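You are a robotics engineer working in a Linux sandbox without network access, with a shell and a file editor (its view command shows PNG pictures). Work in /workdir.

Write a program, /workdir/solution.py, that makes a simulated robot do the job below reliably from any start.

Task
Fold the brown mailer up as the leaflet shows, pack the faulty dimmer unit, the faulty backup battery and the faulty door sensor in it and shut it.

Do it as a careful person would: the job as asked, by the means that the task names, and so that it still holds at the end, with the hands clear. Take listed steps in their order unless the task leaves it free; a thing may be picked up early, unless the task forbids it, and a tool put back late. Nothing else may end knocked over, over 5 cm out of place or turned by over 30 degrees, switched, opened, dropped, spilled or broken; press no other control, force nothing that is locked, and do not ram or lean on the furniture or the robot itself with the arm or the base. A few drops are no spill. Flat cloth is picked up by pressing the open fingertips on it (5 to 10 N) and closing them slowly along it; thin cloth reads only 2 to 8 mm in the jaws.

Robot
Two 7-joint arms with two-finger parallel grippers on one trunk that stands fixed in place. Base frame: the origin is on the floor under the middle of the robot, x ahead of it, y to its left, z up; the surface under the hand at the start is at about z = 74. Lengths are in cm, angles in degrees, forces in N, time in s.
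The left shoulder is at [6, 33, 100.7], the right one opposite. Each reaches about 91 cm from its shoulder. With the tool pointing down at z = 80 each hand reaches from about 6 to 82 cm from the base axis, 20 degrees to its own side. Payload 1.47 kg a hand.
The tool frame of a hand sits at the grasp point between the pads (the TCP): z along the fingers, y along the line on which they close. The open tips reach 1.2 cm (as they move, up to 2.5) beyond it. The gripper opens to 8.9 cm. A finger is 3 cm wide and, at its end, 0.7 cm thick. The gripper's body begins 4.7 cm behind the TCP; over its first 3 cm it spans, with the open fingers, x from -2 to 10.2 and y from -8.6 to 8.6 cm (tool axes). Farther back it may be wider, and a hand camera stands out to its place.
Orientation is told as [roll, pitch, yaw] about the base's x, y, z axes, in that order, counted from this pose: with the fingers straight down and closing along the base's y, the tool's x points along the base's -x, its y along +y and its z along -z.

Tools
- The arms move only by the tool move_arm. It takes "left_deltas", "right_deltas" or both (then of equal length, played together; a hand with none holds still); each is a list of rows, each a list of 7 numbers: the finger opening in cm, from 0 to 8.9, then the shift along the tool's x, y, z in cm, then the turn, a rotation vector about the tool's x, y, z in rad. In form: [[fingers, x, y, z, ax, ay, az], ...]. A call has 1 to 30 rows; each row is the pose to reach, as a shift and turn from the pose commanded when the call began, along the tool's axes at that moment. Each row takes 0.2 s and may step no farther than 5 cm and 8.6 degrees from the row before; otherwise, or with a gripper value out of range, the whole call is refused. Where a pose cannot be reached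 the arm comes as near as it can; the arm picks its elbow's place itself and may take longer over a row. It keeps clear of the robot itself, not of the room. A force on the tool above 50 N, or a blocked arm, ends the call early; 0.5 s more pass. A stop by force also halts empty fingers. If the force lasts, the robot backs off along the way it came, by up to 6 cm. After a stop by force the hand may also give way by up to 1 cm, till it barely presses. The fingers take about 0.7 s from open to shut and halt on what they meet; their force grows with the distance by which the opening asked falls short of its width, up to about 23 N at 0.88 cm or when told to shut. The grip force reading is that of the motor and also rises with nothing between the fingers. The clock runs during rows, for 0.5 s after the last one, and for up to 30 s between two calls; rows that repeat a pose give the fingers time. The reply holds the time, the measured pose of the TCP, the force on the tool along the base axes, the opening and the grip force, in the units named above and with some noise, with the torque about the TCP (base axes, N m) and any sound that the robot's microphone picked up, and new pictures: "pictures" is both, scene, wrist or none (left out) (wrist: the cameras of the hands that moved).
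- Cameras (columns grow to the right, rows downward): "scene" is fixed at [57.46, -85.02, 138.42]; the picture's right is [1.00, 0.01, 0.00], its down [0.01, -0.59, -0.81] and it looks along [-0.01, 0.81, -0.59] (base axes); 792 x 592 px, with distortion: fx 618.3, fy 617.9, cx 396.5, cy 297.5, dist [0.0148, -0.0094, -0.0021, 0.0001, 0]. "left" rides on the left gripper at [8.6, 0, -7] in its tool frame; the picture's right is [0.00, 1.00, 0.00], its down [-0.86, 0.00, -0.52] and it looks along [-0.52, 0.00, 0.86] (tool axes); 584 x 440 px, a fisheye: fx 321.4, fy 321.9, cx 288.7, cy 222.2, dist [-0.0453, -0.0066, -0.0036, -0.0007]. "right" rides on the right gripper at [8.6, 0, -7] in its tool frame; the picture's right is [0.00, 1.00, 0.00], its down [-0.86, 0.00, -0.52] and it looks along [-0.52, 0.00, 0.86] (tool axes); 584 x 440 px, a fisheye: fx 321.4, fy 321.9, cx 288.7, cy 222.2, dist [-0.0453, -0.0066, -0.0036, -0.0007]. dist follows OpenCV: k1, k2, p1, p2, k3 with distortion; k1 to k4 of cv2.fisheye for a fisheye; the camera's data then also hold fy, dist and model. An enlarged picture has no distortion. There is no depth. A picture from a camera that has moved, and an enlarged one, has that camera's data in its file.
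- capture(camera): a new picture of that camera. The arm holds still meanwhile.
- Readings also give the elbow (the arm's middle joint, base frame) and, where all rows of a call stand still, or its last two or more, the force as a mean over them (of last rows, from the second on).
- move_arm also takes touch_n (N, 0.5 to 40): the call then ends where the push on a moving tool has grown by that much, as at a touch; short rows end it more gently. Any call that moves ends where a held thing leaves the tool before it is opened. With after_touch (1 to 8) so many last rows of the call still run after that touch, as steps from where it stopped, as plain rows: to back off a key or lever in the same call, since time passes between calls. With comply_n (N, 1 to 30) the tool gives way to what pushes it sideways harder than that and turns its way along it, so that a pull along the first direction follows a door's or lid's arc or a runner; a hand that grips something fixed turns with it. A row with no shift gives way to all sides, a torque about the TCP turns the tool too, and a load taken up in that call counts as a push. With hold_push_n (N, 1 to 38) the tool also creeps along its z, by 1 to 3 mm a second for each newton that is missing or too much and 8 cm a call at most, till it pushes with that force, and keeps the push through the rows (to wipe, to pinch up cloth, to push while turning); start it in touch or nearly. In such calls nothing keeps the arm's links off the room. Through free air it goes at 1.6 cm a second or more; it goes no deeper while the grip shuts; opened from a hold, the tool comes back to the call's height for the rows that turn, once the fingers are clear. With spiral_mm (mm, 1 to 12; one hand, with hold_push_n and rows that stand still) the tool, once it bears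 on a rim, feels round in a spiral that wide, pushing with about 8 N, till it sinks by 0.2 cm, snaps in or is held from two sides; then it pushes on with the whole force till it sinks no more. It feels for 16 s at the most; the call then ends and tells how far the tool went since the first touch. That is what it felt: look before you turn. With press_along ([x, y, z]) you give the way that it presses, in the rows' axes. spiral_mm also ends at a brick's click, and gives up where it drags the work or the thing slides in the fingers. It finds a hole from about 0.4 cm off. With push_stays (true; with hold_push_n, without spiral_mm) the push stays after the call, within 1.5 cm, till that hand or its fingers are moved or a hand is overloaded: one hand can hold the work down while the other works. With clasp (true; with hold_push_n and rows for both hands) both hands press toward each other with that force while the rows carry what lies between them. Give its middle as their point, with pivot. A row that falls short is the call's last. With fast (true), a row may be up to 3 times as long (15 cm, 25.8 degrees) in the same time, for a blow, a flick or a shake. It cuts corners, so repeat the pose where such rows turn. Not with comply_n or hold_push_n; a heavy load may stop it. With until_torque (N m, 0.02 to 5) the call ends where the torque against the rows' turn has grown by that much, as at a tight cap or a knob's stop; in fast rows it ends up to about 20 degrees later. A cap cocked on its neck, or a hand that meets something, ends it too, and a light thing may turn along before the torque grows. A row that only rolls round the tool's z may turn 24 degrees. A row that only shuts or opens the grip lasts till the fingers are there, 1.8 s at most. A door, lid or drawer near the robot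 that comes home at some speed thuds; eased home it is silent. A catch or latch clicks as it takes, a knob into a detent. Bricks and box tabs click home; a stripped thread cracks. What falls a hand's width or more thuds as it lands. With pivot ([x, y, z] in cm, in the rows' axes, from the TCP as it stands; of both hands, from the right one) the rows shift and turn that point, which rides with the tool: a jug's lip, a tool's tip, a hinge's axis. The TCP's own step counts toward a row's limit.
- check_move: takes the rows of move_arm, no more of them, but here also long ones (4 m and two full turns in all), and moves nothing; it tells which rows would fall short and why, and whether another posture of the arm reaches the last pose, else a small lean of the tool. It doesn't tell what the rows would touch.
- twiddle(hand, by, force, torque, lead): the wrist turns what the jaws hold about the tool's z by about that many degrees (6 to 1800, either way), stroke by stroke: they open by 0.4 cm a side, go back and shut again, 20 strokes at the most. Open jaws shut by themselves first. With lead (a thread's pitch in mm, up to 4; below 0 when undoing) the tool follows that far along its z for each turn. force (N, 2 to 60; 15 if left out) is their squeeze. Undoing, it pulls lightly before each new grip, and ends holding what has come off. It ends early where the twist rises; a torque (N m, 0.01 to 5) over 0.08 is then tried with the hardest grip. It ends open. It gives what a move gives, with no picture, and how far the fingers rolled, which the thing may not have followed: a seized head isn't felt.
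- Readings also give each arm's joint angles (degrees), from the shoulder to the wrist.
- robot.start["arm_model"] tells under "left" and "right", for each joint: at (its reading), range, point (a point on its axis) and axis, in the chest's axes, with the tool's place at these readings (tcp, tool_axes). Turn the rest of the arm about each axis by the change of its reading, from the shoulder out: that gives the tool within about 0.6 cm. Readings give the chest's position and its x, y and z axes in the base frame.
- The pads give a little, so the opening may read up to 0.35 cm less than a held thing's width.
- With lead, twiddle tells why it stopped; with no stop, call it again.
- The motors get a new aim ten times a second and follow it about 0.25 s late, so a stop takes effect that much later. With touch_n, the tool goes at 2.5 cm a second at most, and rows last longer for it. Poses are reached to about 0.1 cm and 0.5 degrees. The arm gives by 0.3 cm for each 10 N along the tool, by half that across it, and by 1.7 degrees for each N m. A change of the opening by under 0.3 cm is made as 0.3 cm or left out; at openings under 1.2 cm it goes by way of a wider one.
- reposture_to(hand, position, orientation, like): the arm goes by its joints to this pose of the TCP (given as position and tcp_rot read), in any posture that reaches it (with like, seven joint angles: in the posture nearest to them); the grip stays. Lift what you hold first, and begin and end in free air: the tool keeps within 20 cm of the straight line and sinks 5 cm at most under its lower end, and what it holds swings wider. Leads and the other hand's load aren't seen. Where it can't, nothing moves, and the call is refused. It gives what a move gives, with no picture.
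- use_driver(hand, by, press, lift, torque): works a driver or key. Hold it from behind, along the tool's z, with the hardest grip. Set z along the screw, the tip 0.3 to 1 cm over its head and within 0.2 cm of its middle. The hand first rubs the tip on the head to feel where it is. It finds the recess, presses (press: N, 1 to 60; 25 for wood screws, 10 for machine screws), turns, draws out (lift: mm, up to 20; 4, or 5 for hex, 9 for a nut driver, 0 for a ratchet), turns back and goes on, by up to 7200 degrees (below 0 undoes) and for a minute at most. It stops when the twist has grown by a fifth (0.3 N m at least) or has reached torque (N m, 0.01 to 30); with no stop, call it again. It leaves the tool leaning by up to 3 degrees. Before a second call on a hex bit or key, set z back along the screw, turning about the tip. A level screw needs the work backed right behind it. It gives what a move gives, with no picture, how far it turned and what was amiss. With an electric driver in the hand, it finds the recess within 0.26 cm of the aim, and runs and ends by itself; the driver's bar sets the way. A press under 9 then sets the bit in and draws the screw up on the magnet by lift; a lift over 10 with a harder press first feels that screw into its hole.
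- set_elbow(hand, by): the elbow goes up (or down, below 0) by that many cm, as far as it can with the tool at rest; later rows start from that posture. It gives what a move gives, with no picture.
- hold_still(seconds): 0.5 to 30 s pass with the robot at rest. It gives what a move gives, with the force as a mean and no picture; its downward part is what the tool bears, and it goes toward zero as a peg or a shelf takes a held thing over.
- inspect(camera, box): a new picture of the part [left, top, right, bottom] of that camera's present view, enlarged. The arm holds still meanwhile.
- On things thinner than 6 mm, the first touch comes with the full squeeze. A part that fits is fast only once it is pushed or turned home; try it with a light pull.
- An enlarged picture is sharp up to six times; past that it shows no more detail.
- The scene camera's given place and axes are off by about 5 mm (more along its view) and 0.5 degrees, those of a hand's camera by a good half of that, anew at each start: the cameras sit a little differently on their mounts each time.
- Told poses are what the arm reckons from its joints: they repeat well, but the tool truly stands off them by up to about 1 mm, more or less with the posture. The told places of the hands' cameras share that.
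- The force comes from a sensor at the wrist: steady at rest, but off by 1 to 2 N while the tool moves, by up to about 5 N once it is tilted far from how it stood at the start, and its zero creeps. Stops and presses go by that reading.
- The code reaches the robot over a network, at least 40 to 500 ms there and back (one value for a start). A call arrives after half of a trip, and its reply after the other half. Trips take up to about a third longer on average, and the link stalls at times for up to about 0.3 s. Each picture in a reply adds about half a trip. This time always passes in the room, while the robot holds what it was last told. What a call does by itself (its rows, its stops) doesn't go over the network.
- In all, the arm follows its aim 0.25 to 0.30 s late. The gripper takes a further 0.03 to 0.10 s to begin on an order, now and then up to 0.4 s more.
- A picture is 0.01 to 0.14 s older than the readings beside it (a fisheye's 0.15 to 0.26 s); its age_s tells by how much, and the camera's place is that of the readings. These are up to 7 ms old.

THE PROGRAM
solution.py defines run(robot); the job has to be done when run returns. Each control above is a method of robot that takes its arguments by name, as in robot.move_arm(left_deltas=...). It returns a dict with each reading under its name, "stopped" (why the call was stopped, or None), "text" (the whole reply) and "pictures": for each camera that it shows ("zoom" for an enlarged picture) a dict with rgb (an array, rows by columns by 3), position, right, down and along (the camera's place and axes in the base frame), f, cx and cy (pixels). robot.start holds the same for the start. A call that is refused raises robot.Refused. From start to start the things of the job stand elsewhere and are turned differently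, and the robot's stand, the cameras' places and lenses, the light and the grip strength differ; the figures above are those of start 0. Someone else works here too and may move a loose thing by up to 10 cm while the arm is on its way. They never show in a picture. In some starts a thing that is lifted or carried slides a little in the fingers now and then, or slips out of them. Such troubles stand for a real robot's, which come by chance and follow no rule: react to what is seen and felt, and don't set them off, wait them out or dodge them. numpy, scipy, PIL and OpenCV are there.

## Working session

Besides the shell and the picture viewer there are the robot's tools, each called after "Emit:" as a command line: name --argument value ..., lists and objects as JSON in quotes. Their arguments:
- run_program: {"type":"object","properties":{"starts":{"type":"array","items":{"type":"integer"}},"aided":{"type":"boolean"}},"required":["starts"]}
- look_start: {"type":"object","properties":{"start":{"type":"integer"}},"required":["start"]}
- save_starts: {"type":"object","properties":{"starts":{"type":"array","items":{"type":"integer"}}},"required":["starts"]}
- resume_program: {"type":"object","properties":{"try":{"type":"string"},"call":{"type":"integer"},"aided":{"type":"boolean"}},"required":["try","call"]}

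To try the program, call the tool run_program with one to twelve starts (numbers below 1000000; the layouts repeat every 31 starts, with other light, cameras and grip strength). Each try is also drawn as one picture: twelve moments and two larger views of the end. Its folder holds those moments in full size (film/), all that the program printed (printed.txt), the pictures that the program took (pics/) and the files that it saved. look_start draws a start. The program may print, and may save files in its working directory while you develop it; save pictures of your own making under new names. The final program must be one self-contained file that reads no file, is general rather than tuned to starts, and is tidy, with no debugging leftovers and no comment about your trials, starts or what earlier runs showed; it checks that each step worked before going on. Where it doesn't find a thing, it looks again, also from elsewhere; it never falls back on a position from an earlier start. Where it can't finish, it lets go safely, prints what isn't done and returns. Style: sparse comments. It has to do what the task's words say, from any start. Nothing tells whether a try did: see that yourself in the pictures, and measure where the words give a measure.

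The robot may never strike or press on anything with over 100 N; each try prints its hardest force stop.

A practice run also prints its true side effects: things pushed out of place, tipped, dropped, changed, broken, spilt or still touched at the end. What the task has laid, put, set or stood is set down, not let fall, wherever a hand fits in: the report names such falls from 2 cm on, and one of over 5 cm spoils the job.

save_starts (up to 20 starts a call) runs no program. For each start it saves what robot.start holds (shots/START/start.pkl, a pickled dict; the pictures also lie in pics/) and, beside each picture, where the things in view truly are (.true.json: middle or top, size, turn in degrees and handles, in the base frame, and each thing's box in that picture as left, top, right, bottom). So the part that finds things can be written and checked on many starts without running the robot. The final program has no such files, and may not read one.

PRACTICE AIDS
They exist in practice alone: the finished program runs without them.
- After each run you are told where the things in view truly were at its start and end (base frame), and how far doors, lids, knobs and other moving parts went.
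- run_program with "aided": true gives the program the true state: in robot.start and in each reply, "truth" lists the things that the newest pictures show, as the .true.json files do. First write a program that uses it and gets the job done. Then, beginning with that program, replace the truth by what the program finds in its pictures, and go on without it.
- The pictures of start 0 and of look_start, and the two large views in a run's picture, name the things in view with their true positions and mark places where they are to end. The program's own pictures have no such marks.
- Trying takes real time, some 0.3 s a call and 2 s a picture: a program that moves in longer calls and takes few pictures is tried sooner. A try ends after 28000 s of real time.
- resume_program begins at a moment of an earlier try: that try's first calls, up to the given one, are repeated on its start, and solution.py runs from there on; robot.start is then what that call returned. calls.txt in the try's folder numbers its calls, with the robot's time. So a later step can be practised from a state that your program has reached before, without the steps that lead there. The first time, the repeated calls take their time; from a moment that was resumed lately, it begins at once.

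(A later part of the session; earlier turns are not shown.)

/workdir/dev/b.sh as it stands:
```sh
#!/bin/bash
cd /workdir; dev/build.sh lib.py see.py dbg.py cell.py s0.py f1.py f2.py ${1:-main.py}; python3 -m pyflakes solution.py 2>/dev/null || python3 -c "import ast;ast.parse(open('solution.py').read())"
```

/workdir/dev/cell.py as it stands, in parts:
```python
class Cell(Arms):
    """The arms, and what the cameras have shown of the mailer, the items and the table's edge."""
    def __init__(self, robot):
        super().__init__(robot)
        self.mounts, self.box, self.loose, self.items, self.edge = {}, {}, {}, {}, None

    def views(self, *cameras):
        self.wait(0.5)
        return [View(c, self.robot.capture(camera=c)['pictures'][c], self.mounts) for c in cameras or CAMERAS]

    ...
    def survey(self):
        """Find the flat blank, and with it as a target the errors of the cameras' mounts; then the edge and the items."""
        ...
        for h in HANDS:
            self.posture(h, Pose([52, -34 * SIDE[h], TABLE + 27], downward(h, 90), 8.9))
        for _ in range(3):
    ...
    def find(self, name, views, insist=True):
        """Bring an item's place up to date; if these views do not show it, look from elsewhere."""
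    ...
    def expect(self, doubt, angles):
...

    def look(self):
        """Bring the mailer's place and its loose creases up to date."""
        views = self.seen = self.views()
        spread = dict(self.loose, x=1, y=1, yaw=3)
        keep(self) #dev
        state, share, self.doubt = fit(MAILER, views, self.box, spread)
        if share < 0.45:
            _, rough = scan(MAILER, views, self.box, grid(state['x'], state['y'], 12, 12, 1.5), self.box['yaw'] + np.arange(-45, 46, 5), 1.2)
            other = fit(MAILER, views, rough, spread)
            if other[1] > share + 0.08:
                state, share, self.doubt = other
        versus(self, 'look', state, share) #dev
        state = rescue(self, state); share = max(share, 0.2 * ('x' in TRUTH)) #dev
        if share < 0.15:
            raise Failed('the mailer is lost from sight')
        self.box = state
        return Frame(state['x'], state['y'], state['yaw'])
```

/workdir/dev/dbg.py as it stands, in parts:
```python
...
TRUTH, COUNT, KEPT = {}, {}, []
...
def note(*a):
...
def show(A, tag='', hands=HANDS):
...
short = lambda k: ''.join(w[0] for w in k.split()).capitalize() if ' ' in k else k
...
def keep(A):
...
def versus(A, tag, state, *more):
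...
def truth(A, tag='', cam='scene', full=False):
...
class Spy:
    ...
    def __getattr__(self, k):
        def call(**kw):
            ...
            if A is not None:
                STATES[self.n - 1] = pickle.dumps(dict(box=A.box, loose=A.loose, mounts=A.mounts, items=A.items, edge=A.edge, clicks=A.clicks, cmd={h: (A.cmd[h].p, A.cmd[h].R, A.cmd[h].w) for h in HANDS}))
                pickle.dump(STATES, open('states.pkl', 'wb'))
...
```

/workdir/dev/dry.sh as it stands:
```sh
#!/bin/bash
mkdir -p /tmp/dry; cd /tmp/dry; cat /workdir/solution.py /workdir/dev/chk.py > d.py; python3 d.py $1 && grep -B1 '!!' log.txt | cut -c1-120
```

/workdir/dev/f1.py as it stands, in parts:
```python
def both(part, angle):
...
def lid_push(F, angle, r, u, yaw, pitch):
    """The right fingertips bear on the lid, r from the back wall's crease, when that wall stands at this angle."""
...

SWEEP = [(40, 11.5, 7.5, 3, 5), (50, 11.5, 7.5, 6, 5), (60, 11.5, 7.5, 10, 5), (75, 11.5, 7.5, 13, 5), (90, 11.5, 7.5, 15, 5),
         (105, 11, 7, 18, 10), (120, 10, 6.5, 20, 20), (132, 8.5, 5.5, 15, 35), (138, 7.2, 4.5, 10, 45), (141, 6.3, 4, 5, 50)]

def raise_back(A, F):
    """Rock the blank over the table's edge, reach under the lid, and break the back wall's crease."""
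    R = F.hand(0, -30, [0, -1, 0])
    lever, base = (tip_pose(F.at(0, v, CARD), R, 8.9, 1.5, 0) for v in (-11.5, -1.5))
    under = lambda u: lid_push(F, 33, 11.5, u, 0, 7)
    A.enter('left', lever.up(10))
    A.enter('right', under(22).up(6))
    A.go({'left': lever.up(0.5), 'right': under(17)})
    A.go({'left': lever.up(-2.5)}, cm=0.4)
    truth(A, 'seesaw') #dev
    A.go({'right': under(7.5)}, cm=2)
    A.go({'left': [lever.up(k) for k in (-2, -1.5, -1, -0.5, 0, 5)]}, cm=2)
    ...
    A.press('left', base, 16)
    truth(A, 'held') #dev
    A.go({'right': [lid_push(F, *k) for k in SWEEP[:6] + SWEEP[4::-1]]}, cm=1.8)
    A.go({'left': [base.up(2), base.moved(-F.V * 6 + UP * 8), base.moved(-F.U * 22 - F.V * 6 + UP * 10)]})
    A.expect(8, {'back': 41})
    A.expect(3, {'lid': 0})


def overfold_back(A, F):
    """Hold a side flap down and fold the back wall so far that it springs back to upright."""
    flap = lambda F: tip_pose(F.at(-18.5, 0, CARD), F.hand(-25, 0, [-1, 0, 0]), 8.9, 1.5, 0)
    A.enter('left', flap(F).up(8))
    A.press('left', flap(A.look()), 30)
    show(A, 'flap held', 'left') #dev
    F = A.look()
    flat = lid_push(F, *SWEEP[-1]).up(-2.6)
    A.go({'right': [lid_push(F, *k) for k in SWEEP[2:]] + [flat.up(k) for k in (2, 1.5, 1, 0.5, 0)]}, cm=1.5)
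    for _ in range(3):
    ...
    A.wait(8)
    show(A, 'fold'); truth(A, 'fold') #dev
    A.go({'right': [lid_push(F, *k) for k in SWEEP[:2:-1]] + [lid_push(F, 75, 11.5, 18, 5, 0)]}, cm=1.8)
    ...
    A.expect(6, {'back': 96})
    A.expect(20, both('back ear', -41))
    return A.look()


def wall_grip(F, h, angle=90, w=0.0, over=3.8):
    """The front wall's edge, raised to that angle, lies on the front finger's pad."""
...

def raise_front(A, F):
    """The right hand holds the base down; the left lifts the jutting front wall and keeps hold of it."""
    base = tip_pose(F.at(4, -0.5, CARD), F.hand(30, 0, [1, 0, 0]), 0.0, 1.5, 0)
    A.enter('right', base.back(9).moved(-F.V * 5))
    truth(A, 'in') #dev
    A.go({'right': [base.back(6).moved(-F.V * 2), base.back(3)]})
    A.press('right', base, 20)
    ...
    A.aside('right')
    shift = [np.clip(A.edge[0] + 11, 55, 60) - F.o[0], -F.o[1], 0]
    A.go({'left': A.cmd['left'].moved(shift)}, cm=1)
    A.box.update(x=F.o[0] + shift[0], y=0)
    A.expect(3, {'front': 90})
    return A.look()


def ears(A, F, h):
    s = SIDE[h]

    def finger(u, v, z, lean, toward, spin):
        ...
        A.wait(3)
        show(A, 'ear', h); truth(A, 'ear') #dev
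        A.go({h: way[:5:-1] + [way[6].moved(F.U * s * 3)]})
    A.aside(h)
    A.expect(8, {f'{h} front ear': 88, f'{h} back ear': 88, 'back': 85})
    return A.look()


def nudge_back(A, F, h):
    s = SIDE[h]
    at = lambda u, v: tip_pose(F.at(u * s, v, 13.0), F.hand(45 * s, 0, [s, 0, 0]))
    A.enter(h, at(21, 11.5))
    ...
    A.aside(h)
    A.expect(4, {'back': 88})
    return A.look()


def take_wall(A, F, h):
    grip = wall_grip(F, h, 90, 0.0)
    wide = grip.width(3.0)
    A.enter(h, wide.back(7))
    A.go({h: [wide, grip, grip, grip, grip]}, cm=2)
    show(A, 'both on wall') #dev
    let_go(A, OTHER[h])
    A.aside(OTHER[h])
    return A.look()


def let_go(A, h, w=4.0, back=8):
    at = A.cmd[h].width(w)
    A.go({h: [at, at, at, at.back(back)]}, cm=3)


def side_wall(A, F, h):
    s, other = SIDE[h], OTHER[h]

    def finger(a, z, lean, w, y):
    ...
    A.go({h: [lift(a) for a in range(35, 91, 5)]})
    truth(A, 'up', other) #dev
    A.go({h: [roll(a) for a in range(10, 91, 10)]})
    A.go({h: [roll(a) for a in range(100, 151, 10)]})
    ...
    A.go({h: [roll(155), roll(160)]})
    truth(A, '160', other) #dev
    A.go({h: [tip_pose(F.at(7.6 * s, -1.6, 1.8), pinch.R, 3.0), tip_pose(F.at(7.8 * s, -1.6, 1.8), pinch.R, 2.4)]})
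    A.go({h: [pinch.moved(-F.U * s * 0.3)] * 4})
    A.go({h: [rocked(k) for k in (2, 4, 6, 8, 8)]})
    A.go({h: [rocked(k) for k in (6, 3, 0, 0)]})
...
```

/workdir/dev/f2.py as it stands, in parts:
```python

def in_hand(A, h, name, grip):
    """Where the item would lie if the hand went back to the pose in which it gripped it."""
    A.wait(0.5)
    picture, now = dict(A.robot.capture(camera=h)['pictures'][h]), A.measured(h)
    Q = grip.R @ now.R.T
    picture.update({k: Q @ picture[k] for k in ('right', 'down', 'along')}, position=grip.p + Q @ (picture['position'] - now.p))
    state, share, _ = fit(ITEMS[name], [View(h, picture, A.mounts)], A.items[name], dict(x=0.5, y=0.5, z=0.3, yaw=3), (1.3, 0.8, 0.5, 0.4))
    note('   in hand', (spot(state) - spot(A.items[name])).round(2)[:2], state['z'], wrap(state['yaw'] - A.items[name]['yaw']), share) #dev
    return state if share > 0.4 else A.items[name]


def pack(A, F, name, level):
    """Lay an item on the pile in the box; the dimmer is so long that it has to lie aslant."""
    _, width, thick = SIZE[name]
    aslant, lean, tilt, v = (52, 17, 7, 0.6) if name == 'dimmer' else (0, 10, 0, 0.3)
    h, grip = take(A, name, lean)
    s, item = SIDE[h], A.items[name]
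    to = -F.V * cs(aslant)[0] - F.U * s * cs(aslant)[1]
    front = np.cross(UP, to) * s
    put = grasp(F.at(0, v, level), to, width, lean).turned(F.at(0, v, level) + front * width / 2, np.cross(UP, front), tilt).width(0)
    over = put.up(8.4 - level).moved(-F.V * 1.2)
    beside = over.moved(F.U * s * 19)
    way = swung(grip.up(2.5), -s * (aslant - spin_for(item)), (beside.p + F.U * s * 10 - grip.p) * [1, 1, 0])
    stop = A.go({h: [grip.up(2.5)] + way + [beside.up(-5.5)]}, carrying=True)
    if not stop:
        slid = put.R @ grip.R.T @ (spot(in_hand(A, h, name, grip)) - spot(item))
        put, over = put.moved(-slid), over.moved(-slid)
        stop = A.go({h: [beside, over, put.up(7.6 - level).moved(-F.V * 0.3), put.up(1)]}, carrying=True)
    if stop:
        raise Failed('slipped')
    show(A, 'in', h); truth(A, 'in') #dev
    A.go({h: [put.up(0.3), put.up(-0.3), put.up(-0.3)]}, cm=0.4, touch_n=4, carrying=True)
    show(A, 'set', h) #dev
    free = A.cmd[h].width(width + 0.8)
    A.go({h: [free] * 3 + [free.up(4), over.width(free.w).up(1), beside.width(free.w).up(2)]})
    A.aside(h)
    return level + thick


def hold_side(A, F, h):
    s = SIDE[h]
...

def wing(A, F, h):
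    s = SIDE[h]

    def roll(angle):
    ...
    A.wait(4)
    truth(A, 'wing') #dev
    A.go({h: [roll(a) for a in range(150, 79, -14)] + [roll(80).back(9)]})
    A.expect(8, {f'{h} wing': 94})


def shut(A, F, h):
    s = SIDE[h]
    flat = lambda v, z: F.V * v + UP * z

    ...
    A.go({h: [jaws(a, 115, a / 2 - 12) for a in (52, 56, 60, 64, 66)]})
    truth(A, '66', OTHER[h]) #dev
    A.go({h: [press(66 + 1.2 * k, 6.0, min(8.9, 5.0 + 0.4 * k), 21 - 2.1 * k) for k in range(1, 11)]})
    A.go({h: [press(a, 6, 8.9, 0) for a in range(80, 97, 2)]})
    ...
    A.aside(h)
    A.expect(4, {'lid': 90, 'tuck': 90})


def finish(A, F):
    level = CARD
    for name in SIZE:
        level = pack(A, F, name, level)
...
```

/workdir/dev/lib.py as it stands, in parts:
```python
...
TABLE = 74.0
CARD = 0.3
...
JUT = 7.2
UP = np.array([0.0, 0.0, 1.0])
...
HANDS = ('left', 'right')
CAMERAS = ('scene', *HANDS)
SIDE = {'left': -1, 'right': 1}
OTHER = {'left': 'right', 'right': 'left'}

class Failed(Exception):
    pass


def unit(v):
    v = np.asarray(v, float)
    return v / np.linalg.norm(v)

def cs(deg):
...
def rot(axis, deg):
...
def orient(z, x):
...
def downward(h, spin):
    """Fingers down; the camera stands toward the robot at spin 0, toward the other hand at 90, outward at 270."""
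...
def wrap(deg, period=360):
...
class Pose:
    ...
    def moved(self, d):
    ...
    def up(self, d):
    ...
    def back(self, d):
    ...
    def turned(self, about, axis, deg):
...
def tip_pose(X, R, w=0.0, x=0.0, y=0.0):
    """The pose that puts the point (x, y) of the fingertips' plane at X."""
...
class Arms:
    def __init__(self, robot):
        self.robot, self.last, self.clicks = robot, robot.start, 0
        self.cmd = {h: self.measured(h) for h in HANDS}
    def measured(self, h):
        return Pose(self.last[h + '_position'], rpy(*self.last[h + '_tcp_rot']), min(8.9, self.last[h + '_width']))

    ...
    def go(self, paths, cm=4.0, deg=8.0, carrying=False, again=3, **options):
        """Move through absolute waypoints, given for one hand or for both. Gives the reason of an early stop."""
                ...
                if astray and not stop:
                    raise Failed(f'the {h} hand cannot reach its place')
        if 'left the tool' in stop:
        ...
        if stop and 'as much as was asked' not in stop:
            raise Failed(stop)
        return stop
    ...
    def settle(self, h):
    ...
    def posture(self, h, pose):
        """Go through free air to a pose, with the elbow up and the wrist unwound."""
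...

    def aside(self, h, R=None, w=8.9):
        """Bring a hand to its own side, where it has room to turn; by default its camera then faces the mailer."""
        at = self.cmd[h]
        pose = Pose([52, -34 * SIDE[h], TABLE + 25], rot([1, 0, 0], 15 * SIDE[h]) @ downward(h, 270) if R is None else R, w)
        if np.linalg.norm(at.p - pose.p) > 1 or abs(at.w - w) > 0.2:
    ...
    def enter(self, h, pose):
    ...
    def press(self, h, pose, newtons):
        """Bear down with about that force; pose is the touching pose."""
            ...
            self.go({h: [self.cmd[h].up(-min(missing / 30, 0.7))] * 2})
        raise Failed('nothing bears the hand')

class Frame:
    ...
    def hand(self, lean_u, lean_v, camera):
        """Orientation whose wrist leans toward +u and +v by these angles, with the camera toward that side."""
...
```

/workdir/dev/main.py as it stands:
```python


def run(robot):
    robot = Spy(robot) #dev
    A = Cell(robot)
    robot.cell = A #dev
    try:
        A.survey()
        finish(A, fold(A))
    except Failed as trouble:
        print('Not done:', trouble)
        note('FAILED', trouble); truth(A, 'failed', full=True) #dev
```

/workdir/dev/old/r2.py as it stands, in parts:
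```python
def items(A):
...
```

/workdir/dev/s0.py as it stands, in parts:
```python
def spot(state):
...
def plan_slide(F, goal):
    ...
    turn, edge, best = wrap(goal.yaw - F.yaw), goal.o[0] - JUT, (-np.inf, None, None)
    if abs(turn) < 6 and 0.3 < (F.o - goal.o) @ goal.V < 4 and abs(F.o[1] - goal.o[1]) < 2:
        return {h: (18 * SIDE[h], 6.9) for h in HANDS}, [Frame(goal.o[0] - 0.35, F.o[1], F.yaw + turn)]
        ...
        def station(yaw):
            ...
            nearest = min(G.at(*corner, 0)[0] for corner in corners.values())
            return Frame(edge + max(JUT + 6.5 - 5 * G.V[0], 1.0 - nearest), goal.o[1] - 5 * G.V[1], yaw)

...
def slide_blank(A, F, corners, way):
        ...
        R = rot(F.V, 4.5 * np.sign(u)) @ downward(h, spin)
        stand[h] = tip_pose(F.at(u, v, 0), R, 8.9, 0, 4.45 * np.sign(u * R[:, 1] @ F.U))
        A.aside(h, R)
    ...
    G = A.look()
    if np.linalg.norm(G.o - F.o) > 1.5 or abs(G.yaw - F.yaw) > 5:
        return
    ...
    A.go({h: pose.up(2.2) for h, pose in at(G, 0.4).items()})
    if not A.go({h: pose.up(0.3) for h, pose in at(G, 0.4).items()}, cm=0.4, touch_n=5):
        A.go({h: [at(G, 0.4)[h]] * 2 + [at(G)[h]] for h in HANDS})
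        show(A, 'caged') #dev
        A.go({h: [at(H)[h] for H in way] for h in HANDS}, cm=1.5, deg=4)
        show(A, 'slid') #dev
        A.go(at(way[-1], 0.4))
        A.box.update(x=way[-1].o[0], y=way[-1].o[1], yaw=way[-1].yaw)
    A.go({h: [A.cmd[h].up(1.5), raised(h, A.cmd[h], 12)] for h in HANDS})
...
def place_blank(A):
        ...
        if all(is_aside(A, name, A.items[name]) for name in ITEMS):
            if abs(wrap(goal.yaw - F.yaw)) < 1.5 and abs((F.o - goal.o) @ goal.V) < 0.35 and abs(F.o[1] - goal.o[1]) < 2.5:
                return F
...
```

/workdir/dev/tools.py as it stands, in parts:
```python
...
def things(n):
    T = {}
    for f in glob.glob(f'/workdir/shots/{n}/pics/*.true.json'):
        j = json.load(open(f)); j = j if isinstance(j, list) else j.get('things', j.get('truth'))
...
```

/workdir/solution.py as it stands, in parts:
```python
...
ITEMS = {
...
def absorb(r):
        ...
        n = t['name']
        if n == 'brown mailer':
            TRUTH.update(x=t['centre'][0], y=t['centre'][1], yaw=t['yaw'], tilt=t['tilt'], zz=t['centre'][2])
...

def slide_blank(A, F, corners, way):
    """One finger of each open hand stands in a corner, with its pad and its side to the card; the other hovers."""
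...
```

```bash
cd /workdir && mkdir -p dev/v049 && cp dev/{lib,see,cell,s0,f1,f2,main}.py dev/v049/ && python3 - <<'E'
def edit(f, *pairs):
    s=open('/workdir/dev/'+f).read()
    for a,b in pairs:
        assert s.count(a)==1,(f,a,s.count(a))
        s=s.replace(a,b)
    open('/workdir/dev/'+f,'w').write(s)
edit('lib.py',
("""class Failed(Exception):
    pass
""","""class Failed(Exception):
    pass


class Blocked(Failed):
    pass
"""),
("self.robot, self.last, self.clicks = robot, robot.start, 0","self.robot, self.last, self.clicks, self.middle = robot, robot.start, 0, 0.0"),
("""                    raise Failed(f'the {h} hand cannot reach its place')""","""                    raise Blocked(f'the {h} hand cannot reach its place')"""),
("            raise Failed(stop)","            raise Blocked(stop)"),
("        raise Failed('nothing bears the hand')","        raise Blocked('nothing bears the hand')"),
("""    def aside(self, h, R=None, w=8.9):""","""    def station(self, h):
        return np.array([52, self.middle - 34 * SIDE[h], TABLE + 25])

    def aside(self, h, R=None, w=8.9):"""),
("Pose([52, -34 * SIDE[h], TABLE + 25], rot(","Pose(self.station(h), rot("),
)
edit('cell.py',
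("""        self.mounts, self.box, self.loose, self.items, self.edge = {}, {}, {}, {}, None
""","""        self.mounts, self.box, self.loose, self.items, self.seen = {}, {}, {}, {}, []
        self.edge, self.holder, self.level = None, None, CARD

    @property
    def frame(self):
        return Frame(self.box['x'], self.box['y'], self.box['yaw'])
"""),
("""            self.posture(h, Pose([52, -34 * SIDE[h], TABLE + 27], downward(h, 90), 8.9))""","""            self.posture(h, Pose(self.station(h) + UP * 2, downward(h, 90), 8.9))"""))
s=open('/workdir/dev/cell.py').read()
s=s[:s.index("    def look(self):")]+'''    def look(self):
        """Bring the mailer's place and its loose creases up to date."""
        spread = dict(self.loose, x=1, y=1, yaw=3)
        for shift in ((7, 0, 3), (-12, 0, 0), None):
            views = self.seen = self.views()
            keep(self) #dev
            state, share, _ = fit(MAILER, views, self.box, spread)
            if share < 0.45:
                yaws = self.box['yaw'] + np.arange(-45, 46, 5)
                other = fit(MAILER, views, scan(MAILER, views, self.box, grid(state['x'], state['y'], 13.5, 13.5, 1.5), yaws, 1.2)[1], spread)
                state, share = other[:2] if other[1] > share + 0.08 else (state, share)
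            versus(self, 'look', state, share) #dev
            if share > 0.25:
                self.box = state
                return self.frame
            idle = [h for h in HANDS if np.linalg.norm(self.cmd[h].p - self.station(h)) < 9]
            if shift and idle:
                self.go({h: self.cmd[h].moved(shift) for h in idle})
        raise Blocked('the mailer is lost from sight')

    def shows(self, angles):
        """Whether the last look saw card where there would be some only with the creases at these other angles."""
        card = area = 0
        for view in self.seen:
            known = cv2.dilate(view.cover(MAILER, self.box)[0], np.ones((7, 7)))
            extra = view.cover(MAILER, {**self.box, **angles})[0] > known
            card, area = card + view.maps[0][extra].sum(), area + extra.sum()
        note('   shows', *[f'{short(k)}={v}' for k, v in angles.items()], card / max(area, 150), area) #dev
        return card > 0.4 * max(area, 150)
'''
open('/workdir/dev/cell.py','w').write(s)
edit('s0.py',
("""    if abs(turn) < 6 and 0.3 < (F.o - goal.o) @ goal.V < 4 and abs(F.o[1] - goal.o[1]) < 2:""",
 """    if abs(turn) < 12 and 0.2 + 0.17 * abs(turn) < (F.o - goal.o) @ goal.V < 5 and abs(F.o[1] - goal.o[1]) < 2.3:"""),
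("max(JUT + 6.5 - 5 * G.V[0], 1.0 - nearest)","max(JUT + 7.5 - 5 * G.V[0], 1.2 - nearest)"),
("tip_pose(F.at(u, v, 0), R, 8.9","tip_pose(F.at(u, v, -0.12), R, 8.9"),
("pose.up(0.3) for h, pose in at(G, 0.4)","pose.up(0.4) for h, pose in at(G, 0.4)"),
("cm=1.5, deg=4)","cm=1.2, deg=3)"),
("abs(F.o[1] - goal.o[1]) < 2.5:","abs(F.o[1] - goal.o[1]) < 3:"),
("""        A.box.update(x=way[-1].o[0], y=way[-1].o[1], yaw=way[-1].yaw)""","""        A.box.update(x=way[-1].o[0], y=way[-1].o[1], yaw=wrap(way[-1].yaw))"""),
("abs(G.yaw - F.yaw) > 5","abs(wrap(G.yaw - F.yaw)) > 5"),
)

edit('f1.py',
('''def raise_back(A, F):
    """Rock the blank over the table's edge, reach under the lid, and break the back wall's crease."""
    R = F.hand(0, -30, [0, -1, 0])
''','''def raise_back(A):
    """Rock the blank over the table's edge, reach under the lid, and break the back wall's crease."""
    F = place_blank(A)
    note('PLACED', A.robot.n, A.last['time_s']) #dev
    R = F.hand(0, -30, [0, -1, 0])
'''),
("""    A.enter('right', under(22).up(6))
""","""    A.enter('right', under(22).up(6))
    if np.linalg.norm(A.look().o - F.o) > 0.8:
        return False
"""),
("""    truth(A, 'seesaw') #dev
""",""),
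("""    truth(A, 'held') #dev
""",""),
("""    A.expect(8, {'back': 41})
    A.expect(3, {'lid': 0})


def overfold_back(A, F):
""","""    A.go({'right': under(20).up(3)})
    A.expect(8, {'back': 40})
    A.expect(3, {'lid': 0})
    A.look()
    if A.box['back'] > 28 and not A.shows({'back': 0}):
        return True
    A.box['back'] = 0
    return False


def overfold_back(A):
"""),
("""    A.enter('left', flap(F).up(8))
    A.press('left', flap(A.look()), 30)
    show(A, 'flap held', 'left') #dev
    F = A.look()
""","""    A.enter('left', flap(A.frame).up(8))
    A.enter('right', lid_push(A.frame, 33, 11.5, 20, 0, 7).up(3))
    A.press('left', flap(A.look()), 30)
    show(A, 'flap held', 'left') #dev
    F = A.look()
"""),
("""    A.go({'right': [lid_push(F, *k) for k in SWEEP[2:]] + [flat""","""    A.go({'right': [lid_push(F, 33, 11.5, u, 0, 7) for u in (17, 7.5)]}, cm=3)
    A.go({'right': [lid_push(F, *k) for k in SWEEP] + [flat"""),
("""    show(A, 'fold'); truth(A, 'fold') #dev""","""    show(A, 'fold') #dev"""),
("""    A.expect(20, both('back ear', -41))
    return A.look()
""","""    A.expect(20, both('back ear', -41))
    A.look()
    return A.box['back'] > 91
"""),
("def raise_front(A, F):","def raise_front(A):"),
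("""    base = tip_pose(F.at(4, -0.5, CARD), F.hand(30, 0, [1, 0, 0]), 0.0, 1.5, 0)
""","""    F = A.frame
    base = tip_pose(F.at(4, -0.5, CARD), F.hand(30, 0, [1, 0, 0]), 0.0, 1.5, 0)
"""),
("""    truth(A, 'in') #dev
""",""),
("""    shift = [np.clip(A.edge[0] + 11, 55, 60) - F.o[0], -F.o[1], 0]
    A.go({'left': A.cmd['left'].moved(shift)}, cm=1)
    A.box.update(x=F.o[0] + shift[0], y=0)
    A.expect(3, {'front': 90})
    return A.look()


def ears(A, F, h):
    s = SIDE[h]
""","""    if not grips(A, 'left', CARD):
        return False
    A.holder = 'left'
    A.expect(3, {'front': 90})
    A.look()
    return True


def grips(A, h, thickness):
    return 0.5 * thickness < A.measured(h).w < thickness + 0.35


def let_go(A, h, w=4.0):
    at = A.cmd[h].width(w)
    A.holder = None if A.holder == h else A.holder
    A.go({h: [at, at, at, at.back(8)]}, cm=3)
    A.aside(h)


def bring(A, y=0.0):
    \"\"\"The holding hand slides the box to where both hands can work on it.\"\"\"
    F, x = A.frame, np.clip(A.edge[0] + 11, 54, 60)
    if np.hypot(x - F.o[0], y - F.o[1]) > 2 or abs(wrap(F.yaw + 90)) > 5:
        A.go({A.holder: A.cmd[A.holder].turned(F.o, UP, -90 - F.yaw).moved([x - F.o[0], y - F.o[1], 0])}, cm=1, deg=3)
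        A.box.update(x=x, y=y, yaw=-90)
        A.look()


def hold_front(A, h):
    \"\"\"Take the front wall over from the other hand, or catch it where it has sprung back to.\"\"\"
    if A.holder and not grips(A, A.holder, CARD):
        let_go(A, A.holder)
    if A.holder == h:
        return True
    if not A.holder:
        A.expect(15, {'front': 65})
        A.look()
    F, angle = A.frame, 90 if A.holder else np.clip(A.box['front'], 50, 90)
    wide = wall_grip(F, h, angle, 0.0).width(3.0 if A.holder else 6.0)
    A.enter(h, wide.back(7))
    A.go({h: [wide] + [wide.width(0)] * 5}, cm=2)
    show(A, 'on wall') #dev
    if not grips(A, h, CARD):
        return False
    let_go(A, A.holder) if A.holder else A.go({h: [wall_grip(F, h, a) for a in np.linspace(angle, 90, 8)]})
    A.holder = h
    A.expect(3, {'front': 90})
    A.look()
    return True


def ears(A, h):
    \"\"\"Fold both ears of one side well past square.\"\"\"
    insist(A, hold_front, OTHER[h])
    bring(A)
    F, s = A.frame, SIDE[h]
"""),
("""        show(A, 'ear', h); truth(A, 'ear') #dev
""",""),
("""    A.aside(h)
    A.expect(8, {f'{h} front ear': 88, f'{h} back ear': 88, 'back': 85})
    return A.look()


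def nudge_back(A, F, h):
    s = SIDE[h]
""","""    A.go({h: front[0].up(3)})
    A.expect(4, {f'{h} front ear': 92, f'{h} back ear': 87, 'back': 85})
    A.look()
    folded = not any([A.shows({f'{h} {part}': angle}) for part, angle in (('front ear', 0), ('back ear', 0), ('back ear', -40))])
    A.aside(h)
    return folded


def nudge_back(A, h):
    \"\"\"Press the back wall upright again, so that a side wall fits between it and the front wall.\"\"\"
    F, s = A.look(), SIDE[h]
    if A.box['back'] > 85.5:
        return True
"""),
("""    A.expect(4, {'back': 88})
    return A.look()


def take_wall(A, F, h):
    grip = wall_grip(F, h, 90, 0.0)
    wide = grip.width(3.0)
    A.enter(h, wide.back(7))
    A.go({h: [wide, grip, grip, grip, grip]}, cm=2)
    show(A, 'both on wall') #dev
    let_go(A, OTHER[h])
    A.aside(OTHER[h])
    return A.look()


def let_go(A, h, w=4.0, back=8):
    at = A.cmd[h].width(w)
    A.go({h: [at, at, at, at.back(back)]}, cm=3)


def side_wall(A, F, h):
    s, other = SIDE[h], OTHER[h]
""","""    A.expect(4, {'back': 88})
    A.look()
    return A.box['back'] > 84


def side_wall(A, h):
    \"\"\"Tip the box so that a finger gets under the side flap, roll that over the ears, and rock its tabs into their slots.\"\"\"
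    s, other = SIDE[h], OTHER[h]
    insist(A, *((hold_side, other) if A.box.get(f'{other} outer') else (hold_front, other)))
    F, clicks = A.frame, A.clicks
"""),
("""    truth(A, 'up', other) #dev
""",""),
("""    truth(A, '160', other) #dev
""",""),
)
s=open('/workdir/dev/f1.py').read()
s=s[:s.index("    A.go({h: [rocked(k) for k in (2, 4, 6, 8, 8)]})")]+'''    if not grips(A, h, 3.3 * CARD):
        return False
    for more in (1.0, 1.2, 1.4):
        A.go({h: [rocked(k * more) for k in (2, 4, 6, 8, 8, 6, 3, 0, 0)]})
        A.go({h: [rocked(k * more).up(-0.3) for k in (-2, -4, -6, -6)]})
        show(A, 'inward') #dev
        A.go({h: [pinch.up(-0.3)] * 2})
        if A.clicks - clicks >= 2:
            break
    A.box.update({f'{h} outer': 90, f'{h} top': 80, f'{h} inner': 100, f'{h} front ear': 90, f'{h} back ear': 90})
    for part in ('front ear', 'back ear'):
        A.loose.pop(f'{h} {part}', None)
    let_go(A, other)
    A.holder = h
    if A.box.get(f'{other} outer'):
        let_go(A, h)
    A.look()
    if any(A.shows({f'{h} outer': a, f'{h} top': a, f'{h} inner': a}) for a in (45, 70)):
        raise Failed(f'the {h} side wall has not latched')
    return True


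def hold_side(A, h):
    """Steady the box by one of its side walls."""
    if A.holder and not grips(A, A.holder, 3.3 * CARD):
        let_go(A, A.holder)
        A.look()
    if A.holder == h:
        return True
    F, s = A.frame, SIDE[h]
    wide = tip_pose(F.at(8.5 * s, -1.3, 4.2), F.hand(0, -24, [0, -1, 0]), 1.0).width(3.2)
    A.enter(h, wide.back(7))
    if A.go({h: wide}, cm=0.5, touch_n=10):
        return False
    A.go({h: [wide.width(0)] * 4})
    show(A, 'side held', h) #dev
    if not grips(A, h, 3.3 * CARD):
        return False
    if A.holder:
        let_go(A, A.holder, 3.2)
    A.holder = h
    A.look()
    return True


def withdraw(A, h):
    if np.linalg.norm(A.cmd[h].p - A.station(h)) > 9:
        let_go(A, h, min(8.9, A.measured(h).w + 2.2))


def insist(A, step, *arguments):
    """Do a step till its own check holds; between tries the free hands withdraw and the box is looked at again."""
    trouble = 'it did not hold'
    for _ in range(3):
        try:
            if step(A, *arguments):
                return
        except Blocked as block:
            trouble = block
        note('RETRY', step.__name__, *arguments, trouble) #dev
        for h in HANDS:
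            if h != A.holder:
                withdraw(A, h)
                A.aside(h)
        A.look()
    raise Failed(f"{' '.join([step.__name__.replace('_', ' '), *arguments])}: {trouble}")
'''
open('/workdir/dev/f1.py','w').write(s)

s=open('/workdir/dev/f2.py').read()
s='''

def in_hand(A, h, name, grip):
    """How far the item lies from where it was gripped, in the hand's axes, by the last look."""
    picture, now = dict(A.seen[CAMERAS.index(h)].lens), A.measured(h)
    Q = grip.R @ now.R.T
    picture.update({k: Q @ picture[k] for k in ('right', 'down', 'along')}, position=grip.p + Q @ (picture['position'] - now.p))
    state, share, _ = fit(ITEMS[name], [View(h, picture, A.mounts)], A.items[name], dict(x=0.5, y=0.5, z=0.3, yaw=3), (1.3, 0.8, 0.5, 0.4))
    note('   in hand', (spot(state) - spot(A.items[name])).round(2)[:2], state['z'], wrap(state['yaw'] - A.items[name]['yaw']), share) #dev
    return grip.R.T @ (spot(state) - spot(A.items[name])) * (share > 0.4)


def packing_poses(A, h, name, slid=(0, 0, 0)):
    """The hand's poses on the pile, over the rim and beside the box. The dimmer is so long that it has to lie aslant."""
    F, s, width = A.frame, SIDE[h], SIZE[name][1]
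    aslant, lean, tilt, v = LAYING[name]
    along = -F.V * cs(aslant)[0] - F.U * s * cs(aslant)[1]
    front, centre = np.cross(UP, along) * s, F.at(0, v, A.level)
    put = grasp(centre, along, width, lean).turned(centre + front * width / 2, np.cross(UP, front), tilt).width(0)
    put = put.moved(-put.R @ slid)
    over = put.up(8.4 - A.level).moved(-F.V * 1.2)
    return put, over, over.moved(F.U * s * 19)


def lower_in(A, h, name, grip):
    """Set the held item down on the pile, by feel. Gives the height of its underside, or None if it has slipped."""
    for _ in range(3):
        A.look()
        put, over, beside = packing_poses(A, h, name, in_hand(A, h, name, grip))
        if A.go({h: [beside, over, put.up(7.9 - A.level).moved(-A.frame.V * 0.3)]}, carrying=True):
            return None
        for newtons in (4, 7):
            stop = A.go({h: [put.up(1), put.up(max(CARD - A.level, -1.8) - 0.4)]}, cm=0.5, touch_n=newtons, carrying=True)
            high = A.measured(h).p[2] - put.p[2]
            show(A, f'set {high:.2f}', h) #dev
            if 'left the tool' in stop:
                return None
            if high < 1:
                break
        if high < 2.2:
            return A.level + high
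        if A.go({h: [over, beside, beside.up(-5.5)]}, carrying=True):
            return None
    raise Failed(f'the {name} does not go into the box')


def pack(A, name):
    (_, width, thick), (aslant, lean, _, _) = SIZE[name], LAYING[name]
    h, grip = take(A, name, lean)
    beside = packing_poses(A, h, name)[2]
    way = swung(grip.up(2.5), -SIDE[h] * (aslant - spin_for(A.items[name])), (beside.p + A.frame.U * SIDE[h] * 10 - grip.p) * [1, 1, 0])
    level = None if A.go({h: [grip.up(2.5)] + way + [beside.up(-5.5)]}, carrying=True) else lower_in(A, h, name, grip)
    _, over, beside = (pose.width(width + 0.8).up(1) for pose in packing_poses(A, h, name))
    release(A, h, over.w, np.clip(over.p[2] - A.cmd[h].p[2], 0, 8 if level is None else 4))
    if np.linalg.norm((A.cmd[h].p - over.p)[:2]) > 20:
        A.enter(h, beside)
    A.go({h: over})
    view, places = A.views(h)[0], grid(A.box['x'], A.box['y'], 5, 8, 0.3)
    inside = any([find_item(name, view, places, z) for z in {A.level, CARD}])
    note('   inside', [find_item(name, view, places, z) for z in (A.level,)], level); note('   T', name, TRUTH.get(name)) #dev
    A.go({h: beside.up(1)})
    A.aside(h)
    A.look()
    if level is None and not inside:
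        A.find(name, A.seen)
        return False
    A.level += thick
    return True


def tuck(A, h):
    """Crease the tuck flap."""
    insist(A, hold_side, OTHER[h])
    bring(A)
    F, s, first = A.frame, SIDE[h], A.box.get('tuck', 0)
    hinge = F.at(0, 5.41, 17.92)
    grip = tip_pose(hinge + F.U * s * 4.7 + UP * 3.6, orient(-F.U * s * cs(20)[0] - UP * cs(20)[1], -UP))
    at = lambda deg, w=0: grip.turned(hinge, F.U, deg).width(w)
    A.enter(h, at(first, 5).back(8))
    A.go({h: [at(first, 5)] + [at(first)] * 4}, cm=3)
    show(A, 'tuck held', h) #dev
    if not grips(A, h, CARD):
        return False
    A.go({h: [at(k) for k in np.linspace(first, 112, 15)[1:]]})
    A.go({h: [at(k) for k in range(104, 55, -8)] + [at(56, 4)] * 3 + [at(56, 4).back(9)]})
    A.aside(h)
    A.expect(8, {'tuck': 55})
    A.look()
    if A.shows({'tuck': 0}):
        A.box['tuck'] = 10
    return A.box['tuck'] > 42


'''+s[s.index("def wing("):s.index("def finish(")].rstrip()+'\n'
open('/workdir/dev/f2.py','w').write(s)
edit('f2.py',
("""def wing(A, F, h):
    s = SIDE[h]
""","""def wing(A, h):
    \"\"\"Roll a wing of the lid far inward between the open fingers, so that it springs back to square.\"\"\"
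    insist(A, hold_side, OTHER[h])
    F, s = A.frame, SIDE[h]
"""),
("""    truth(A, 'wing') #dev
""",""),
("""    A.expect(8, {f'{h} wing': 94})
""","""    A.aside(h)
    A.expect(5, {f'{h} wing': 94})
    A.look()
    return not any([A.shows({f'{h} wing': angle}) for angle in (0, 45)])
"""),
("""def shut(A, F, h):
    s = SIDE[h]
    flat""","""def shut(A, h):
    \"\"\"Curl the tuck flap under with one finger while the other brings the lid down, then press the lid home.\"\"\"
    if A.middle == 0:
        insist(A, hold_side, h)
        bring(A, -14 * SIDE[h])
        A.middle = -14 * SIDE[h]
        let_go(A, h, 3.2)
        A.aside(OTHER[h])
    F, s = A.look(), SIDE[h]
    flat"""),
("""    truth(A, '66', OTHER[h]) #dev
""","""    A.robot.capture(camera=OTHER[h]); note('   T 66', *[TRUTH.get(k) for k in ('lid', 'tuck', 'left wing', 'right wing')]) #dev
"""),
("""    A.expect(4, {'lid': 90, 'tuck': 90})
""","""    A.expect(4, {'lid': 90, 'tuck': 90})
    A.look()
    if any([A.shows({'lid': lid, 'tuck': bend}) for lid, bend in ((0, 55), (30, 55), (55, 55), (72, 90))]) or A.box['lid'] < 83:
        raise Failed('the lid does not stay shut')
    return True
"""),
("""

def in_hand(""","""

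LAYING = {'battery': (0, 10, 0, 0.3), 'sensor': (0, 10, 0, 0.3), 'dimmer': (52, 17, 7, 0.6)}


def in_hand("""))
open('/workdir/dev/main.py','w').write('''

STEPS = [(raise_back,), (overfold_back,), (raise_front,), (ears, 'right'), (ears, 'left'), (nudge_back, 'left'),
         (side_wall, 'left'), (side_wall, 'right'), (pack, 'battery'), (pack, 'sensor'), (pack, 'dimmer'),
         (tuck, 'right'), (wing, 'right'), (wing, 'left'), (shut, 'right')]


def retire(A):
    """Set down what a hand still carries, let go, and take both hands clear."""
    for h in HANDS:
        try:
            A.settle(h)
            if A.cmd[h].w == 0 and A.measured(h).w > 3:
                A.go({h: A.cmd[h].up(TABLE + 2 - A.cmd[h].p[2])}, cm=0.5, touch_n=4, carrying=True)
            withdraw(A, h)
        except (Failed, A.robot.Refused) as trouble:
            print(f'The {h} hand could not be taken clear: {trouble}')


def run(robot):
    robot = Spy(robot) #dev
    A, left = Cell(robot), list(STEPS)
    robot.cell = A #dev
    try:
        A.survey()
        while left:
            insist(A, *left[0])
            note('DONE', left[0][0].__name__, *left[0][1:], robot.n, A.last['time_s']) #dev
            del left[0]
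    except (Failed, robot.Refused) as trouble:
        note('FAILED', trouble); truth(A, 'failed', full=True) #dev
        retire(A)
        print(f'Stopped: {trouble}. Not done:', ', '.join(describe(*step) for step in left))
''')
edit('f1.py',
("""    raise Failed(f"{' '.join([step.__name__.replace('_', ' '), *arguments])}: {trouble}")""","""    raise Failed(f'{describe(step, *arguments)}: {trouble}')"""),
("def insist(","""def describe(step, *arguments):
    return ' '.join([step.__name__.replace('_', ' '), *arguments])


def insist("""))
edit('dbg.py',("clicks=A.clicks, cmd","clicks=A.clicks, holder=A.holder, level=A.level, middle=A.middle, cmd"))
E
dev/b.sh; python3 -m pyflakes solution.py; sed -n '/^def raise_back/,/^def wall_grip/p' dev/f1.py
```

```text
def raise_back(A):
    """Rock the blank over the table's edge, reach under the lid, and break the back wall's crease."""
    F = place_blank(A)
    note('PLACED', A.robot.n, A.last['time_s']) #dev
    R = F.hand(0, -30, [0, -1, 0])
    lever, base = (tip_pose(F.at(0, v, CARD), R, 8.9, 1.5, 0) for v in (-11.5, -1.5))
    under = lambda u: lid_push(F, 33, 11.5, u, 0, 7)
    A.enter('left', lever.up(10))
    A.enter('right', under(22).up(6))
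    if np.linalg.norm(A.look().o - F.o) > 0.8:
        return False
    A.go({'left': lever.up(0.5), 'right': under(17)})
    A.go({'left': lever.up(-2.5)}, cm=0.4)
    A.go({'right': under(7.5)}, cm=2)
    A.go({'left': [lever.up(k) for k in (-2, -1.5, -1, -0.5, 0, 5)]}, cm=2)
    A.go({'left': [base.up(4), base.up(3), base.up(2)]})
    A.press('left', base, 16)
    A.go({'right': [lid_push(F, *k) for k in SWEEP[:6] + SWEEP[4::-1]]}, cm=1.8)
    A.go({'left': [base.up(2), base.moved(-F.V * 6 + UP * 8), base.moved(-F.U * 22 - F.V * 6 + UP * 10)]})
    A.go({'right': under(20).up(3)})
    A.expect(8, {'back': 40})
    A.expect(3, {'lid': 0})
    A.look()
    if A.box['back'] > 28 and not A.shows({'back': 0}):
        return True
    A.box['back'] = 0
    return False


def overfold_back(A):
    """Hold a side flap down and fold the back wall so far that it springs back to upright."""
    flap = lambda F: tip_pose(F.at(-18.5, 0, CARD), F.hand(-25, 0, [-1, 0, 0]), 8.9, 1.5, 0)
    A.enter('left', flap(A.frame).up(8))
    A.enter('right', lid_push(A.frame, 33, 11.5, 20, 0, 7).up(3))
    A.press('left', flap(A.look()), 30)
    show(A, 'flap held', 'left') #dev
    F = A.look()
    flat = lid_push(F, *SWEEP[-1]).up(-2.6)
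    A.go({'right': [lid_push(F, 33, 11.5, u, 0, 7) for u in (17, 7.5)]}, cm=3)
    A.go({'right': [lid_push(F, *k) for k in SWEEP] + [flat.up(k) for k in (2, 1.5, 1, 0.5, 0)]}, cm=1.5)
    for _ in range(3):
        short = A.measured('right').p[2] - flat.p[2]
        if short > 0.1 and A.force('right')[2] < 32:
            A.go({'right': [A.cmd['right'].up(-min(short, 0.5))] * 3})
    A.wait(8)
    show(A, 'fold') #dev
    A.go({'right': [lid_push(F, *k) for k in SWEEP[:2:-1]] + [lid_push(F, 75, 11.5, 18, 5, 0)]}, cm=1.8)
    A.go({'left': A.cmd['left'].up(8)})
    A.aside('right')
    A.expect(6, {'back': 96})
    A.expect(20, both('back ear', -41))
    A.look()
    return A.box['back'] > 91
def wall_grip(F, h, angle=90, w=0.0, over=3.8):
python3.13: No module named pyflakes
```

```bash
cd /workdir && cat > dev/ed.py <<'E'
def edit(f, *pairs):
    s=open('/workdir/dev/'+f).read()
    for a,b in pairs:
        assert s.count(a)==1,(f,a,s.count(a))
        s=s.replace(a,b)
    open('/workdir/dev/'+f,'w').write(s)
E
PYTHONPATH=dev python3 - <<'E'
from ed import edit
edit('f1.py',
("""    A.go({'right': under(20).up(3)})
""",""),
("""    A.enter('right', lid_push(A.frame, 33, 11.5, 20, 0, 7).up(3))
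""","""    if A.idle('right'):
        A.enter('right', under_lid(A.frame, 22).up(6))
        A.go({'right': [under_lid(A.frame, u) for u in (17, 7.5)]}, cm=3)
"""),
("""    A.go({'right': [lid_push(F, 33, 11.5, u, 0, 7) for u in (17, 7.5)]}, cm=3)
""",""),
("for k in SWEEP] + [flat","for k in SWEEP[1:]] + [flat"),
("""    under = lambda u: lid_push(F, 33, 11.5, u, 0, 7)
""",""),
("under(22)","under_lid(F, 22)"),("under(17)","under_lid(F, 17)"),("under(7.5)","under_lid(F, 7.5)"),
("SWEEP = [","""def under_lid(F, u):
    return lid_push(F, 33, 11.5, u, 0, 7)


SWEEP = ["""),
("    if np.linalg.norm(A.cmd[h].p - A.station(h)) > 9:","    if not A.idle(h):"))
edit('lib.py',("""    def aside(self""","""    def idle(self, h):
        return np.linalg.norm(self.cmd[h].p - self.station(h)) < 9

    def aside(self"""))
edit('cell.py',("if np.linalg.norm(self.cmd[h].p - self.station(h)) < 9]","if self.idle(h)]"))
E
cat > dev/mock.py <<'E'
# runs solution.py against an ideal fake robot, to catch Python errors; usage: mock.py START [failure rate]
import sys, os, pickle, json, glob, random, numpy as np
from scipy.spatial.transform import Rotation as Rot
os.makedirs('/tmp/mock', exist_ok=True); os.chdir('/tmp/mock')
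S = {}; exec(compile(open('/workdir/solution.py').read(), 'solution.py', 'exec'), S)
n = int(sys.argv[1]); rate = float(sys.argv[2]) if len(sys.argv) > 2 else 0; random.seed(n)
T = {}
for f in glob.glob(f'/workdir/shots/{n}/pics/*.true.json'):
    j = json.load(open(f)); j = j if isinstance(j, list) else j.get('things', j.get('truth'))
    T.update({t['name']: t for t in j})
class Fake:
    class Refused(Exception): pass
    def __init__(s):
        s.start = pickle.load(open(f'/workdir/shots/{n}/start.pkl', 'rb')); s.r = dict(s.start); s.start.pop('truth', None); s.r.pop('truth', None); s.t = 0; s.calls = 0; s.pics = 0; s.trace = []
        s.P = {h: (np.array(s.r[h + '_position']), S['rpy'](*s.r[h + '_tcp_rot']), 8.9) for h in S['HANDS']}
    def reply(s, stop=None, pictures={}):
        s.calls += 1
        for h, (p, R, w) in s.P.items():
            s.r.update({h + '_position': p.tolist(), h + '_tcp_rot': Rot.from_matrix(R @ S['DOWN']).as_euler('xyz', degrees=True).tolist(), h + '_width': w or s.held(h), h + '_force': [0, 0, 30]})
        return dict(s.r, stopped=stop, text='click click', pictures=pictures, time_s=s.t)
    def held(s, h):
        f = sys._getframe()
        while f:
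            if f.f_code.co_name == 'take': return f.f_locals['width']
            f = f.f_back
        return 0.0
    def move_arm(s, left_deltas=None, right_deltas=None, **o):
        stop = None
        for h, rows in (('left', left_deltas), ('right', right_deltas)):
            if rows is None: continue
            assert 1 <= len(rows) <= 30; prev = np.zeros(7); p, R, _ = s.P[h]
            for row in np.array(rows):
                assert np.isfinite(row).all() and np.linalg.norm(row[1:4] - prev[1:4]) <= 5 and (Rot.from_rotvec(row[4:]) * Rot.from_rotvec(prev[4:]).inv()).magnitude() < np.radians(8.6), row
                prev = row; s.trace.append((s.calls, h, p + R @ row[1:4], R @ Rot.from_rotvec(row[4:]).as_matrix(), row[0], sys._getframe(3).f_code.co_name))
            s.P[h] = (p + R @ prev[1:4], R @ Rot.from_rotvec(prev[4:]).as_matrix(), prev[0]); k = len(rows)
        s.t += 0.2 * k + 0.7
        if random.random() < rate: stop = f'stopped in row {k} ' + random.choice(['the held thing left the tool', 'force passed its limit'])
        return s.reply(stop)
    def reposture_to(s, hand, position, orientation, like):
        s.P[hand] = (np.array(position), S['rpy'](*orientation), s.P[hand][2]); s.t += 3; return s.reply()
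    def hold_still(s, seconds): s.t += seconds; return s.reply()
    def capture(s, camera): s.pics += 1; return s.reply(pictures={camera: s.start['pictures'][camera]})
C = S['Cell']
def survey(A):
    b = T['brown mailer']; A.box = dict(x=b['centre'][0], y=b['centre'][1], yaw=b['yaw']); A.edge = [{7: 50, 12: 45, 13: 45, 18: 45}.get(n, 40), 0]
    for i, k in enumerate(S['SIZE']): A.items[k] = dict(x=A.edge[0] + 9 + 10 * (i == 2), y=43 * (-1) ** i, z=0, yaw=90)
def look(A): A.seen = A.views(); return A.frame
C.survey, C.look, C.shows, C.find = survey, look, lambda A, a: random.random() < rate * 3, lambda A, name, *a, **k: A.items[name]
S['grips'] = lambda *a: random.random() > rate * 5
slide = S['slide_blank']
def slid(A, F, c, way): slide(A, F, c, way); A.box['x'] += 0.35 * (len(way) == 1)
S['slide_blank'] = slid
R = Fake(); S['run'](R); print('calls', R.calls, 'pictures', R.pics, 'time', round(R.t))
far = {}
for c, h, p, Q, w, fn in R.trace:
    d = np.linalg.norm(p - Q[:, 2] * 24.6 - [6, -33 * S['SIDE'][h], 100.7]); a = far.setdefault(fn, [99, 0]); a[:] = min(a[0], d), max(a[1], d)
print(' '.join(f'{k}:{a:.0f}-{b:.1f}' for k, (a, b) in far.items() if a < 36 or b > 68))
E
dev/b.sh; for n in 16 7 13; do python3 dev/mock.py $n; done; for n in 1 2 3 4 5 6; do python3 dev/mock.py $n 0.02 | head -3 | cut -c1-200; done
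```

```text
calls 390 pictures 109 time 593
aside:25-60.4 slide_blank:43-71.6 enter:25-65.3 raise_back:26-61.4 raise_front:34-43.3 let_go:35-53.4
calls 412 pictures 115 time 630
aside:33-69.3 slide_blank:48-72.2 enter:29-70.7 raise_back:35-70.8 overfold_back:52-70.0 shut:47-71.1
Stopped: the blank could not be laid at the edge. Not done: raise back, overfold back, raise front, ears right, ears left, nudge back left, side wall left, side wall right, pack battery, pack sensor, pack dimmer, tuck right, wing right, wing left, shut right
calls 125 pictures 30 time 243

Stopped: stopped in row 6 force passed its limit. Not done: side wall left, side wall right, pack battery, pack sensor, pack dimmer, tuck right, wing right, wing left, shut right
calls 258 pictures 78 time 378
aside:25-60.4 enter:25-63.8 raise_back:26-61.4 raise_front:34-43.3
calls 455 pictures 127 time 677
aside:25-60.4 enter:25-65.3 raise_back:26-61.4 raise_front:34-43.3 let_go:35-53.6
Stopped: the lid does not stay shut. Not done: shut right
calls 454 pictures 130 time 682
aside:25-68.2 slide_blank:41-72.4 let_go:35-59.9 enter:25-65.3 raise_back:26-61.4 raise_front:34-43.3
Stopped: side wall right: stopped in row 1 force passed its limit. Not done: side wall right, pack battery, pack sensor, pack dimmer, tuck right, wing right, wing left, shut right
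calls 338 pictures 90 time 526
aside:25-68.3 slide_blank:40-71.0 enter:25-63.8 raise_back:26-61.4 raise_front:34-43.3
calls 407 pictures 115 time 606
aside:25-60.4 enter:25-65.3 raise_back:26-61.4 raise_front:34-43.3 let_go:35-53.4
Stopped: the lid does not stay shut. Not done: shut right
calls 508 pictures 145 time 753
aside:25-60.4 let_go:35-58.7 enter:25-65.3 raise_back:26-61.4 raise_front:34-43.3
```

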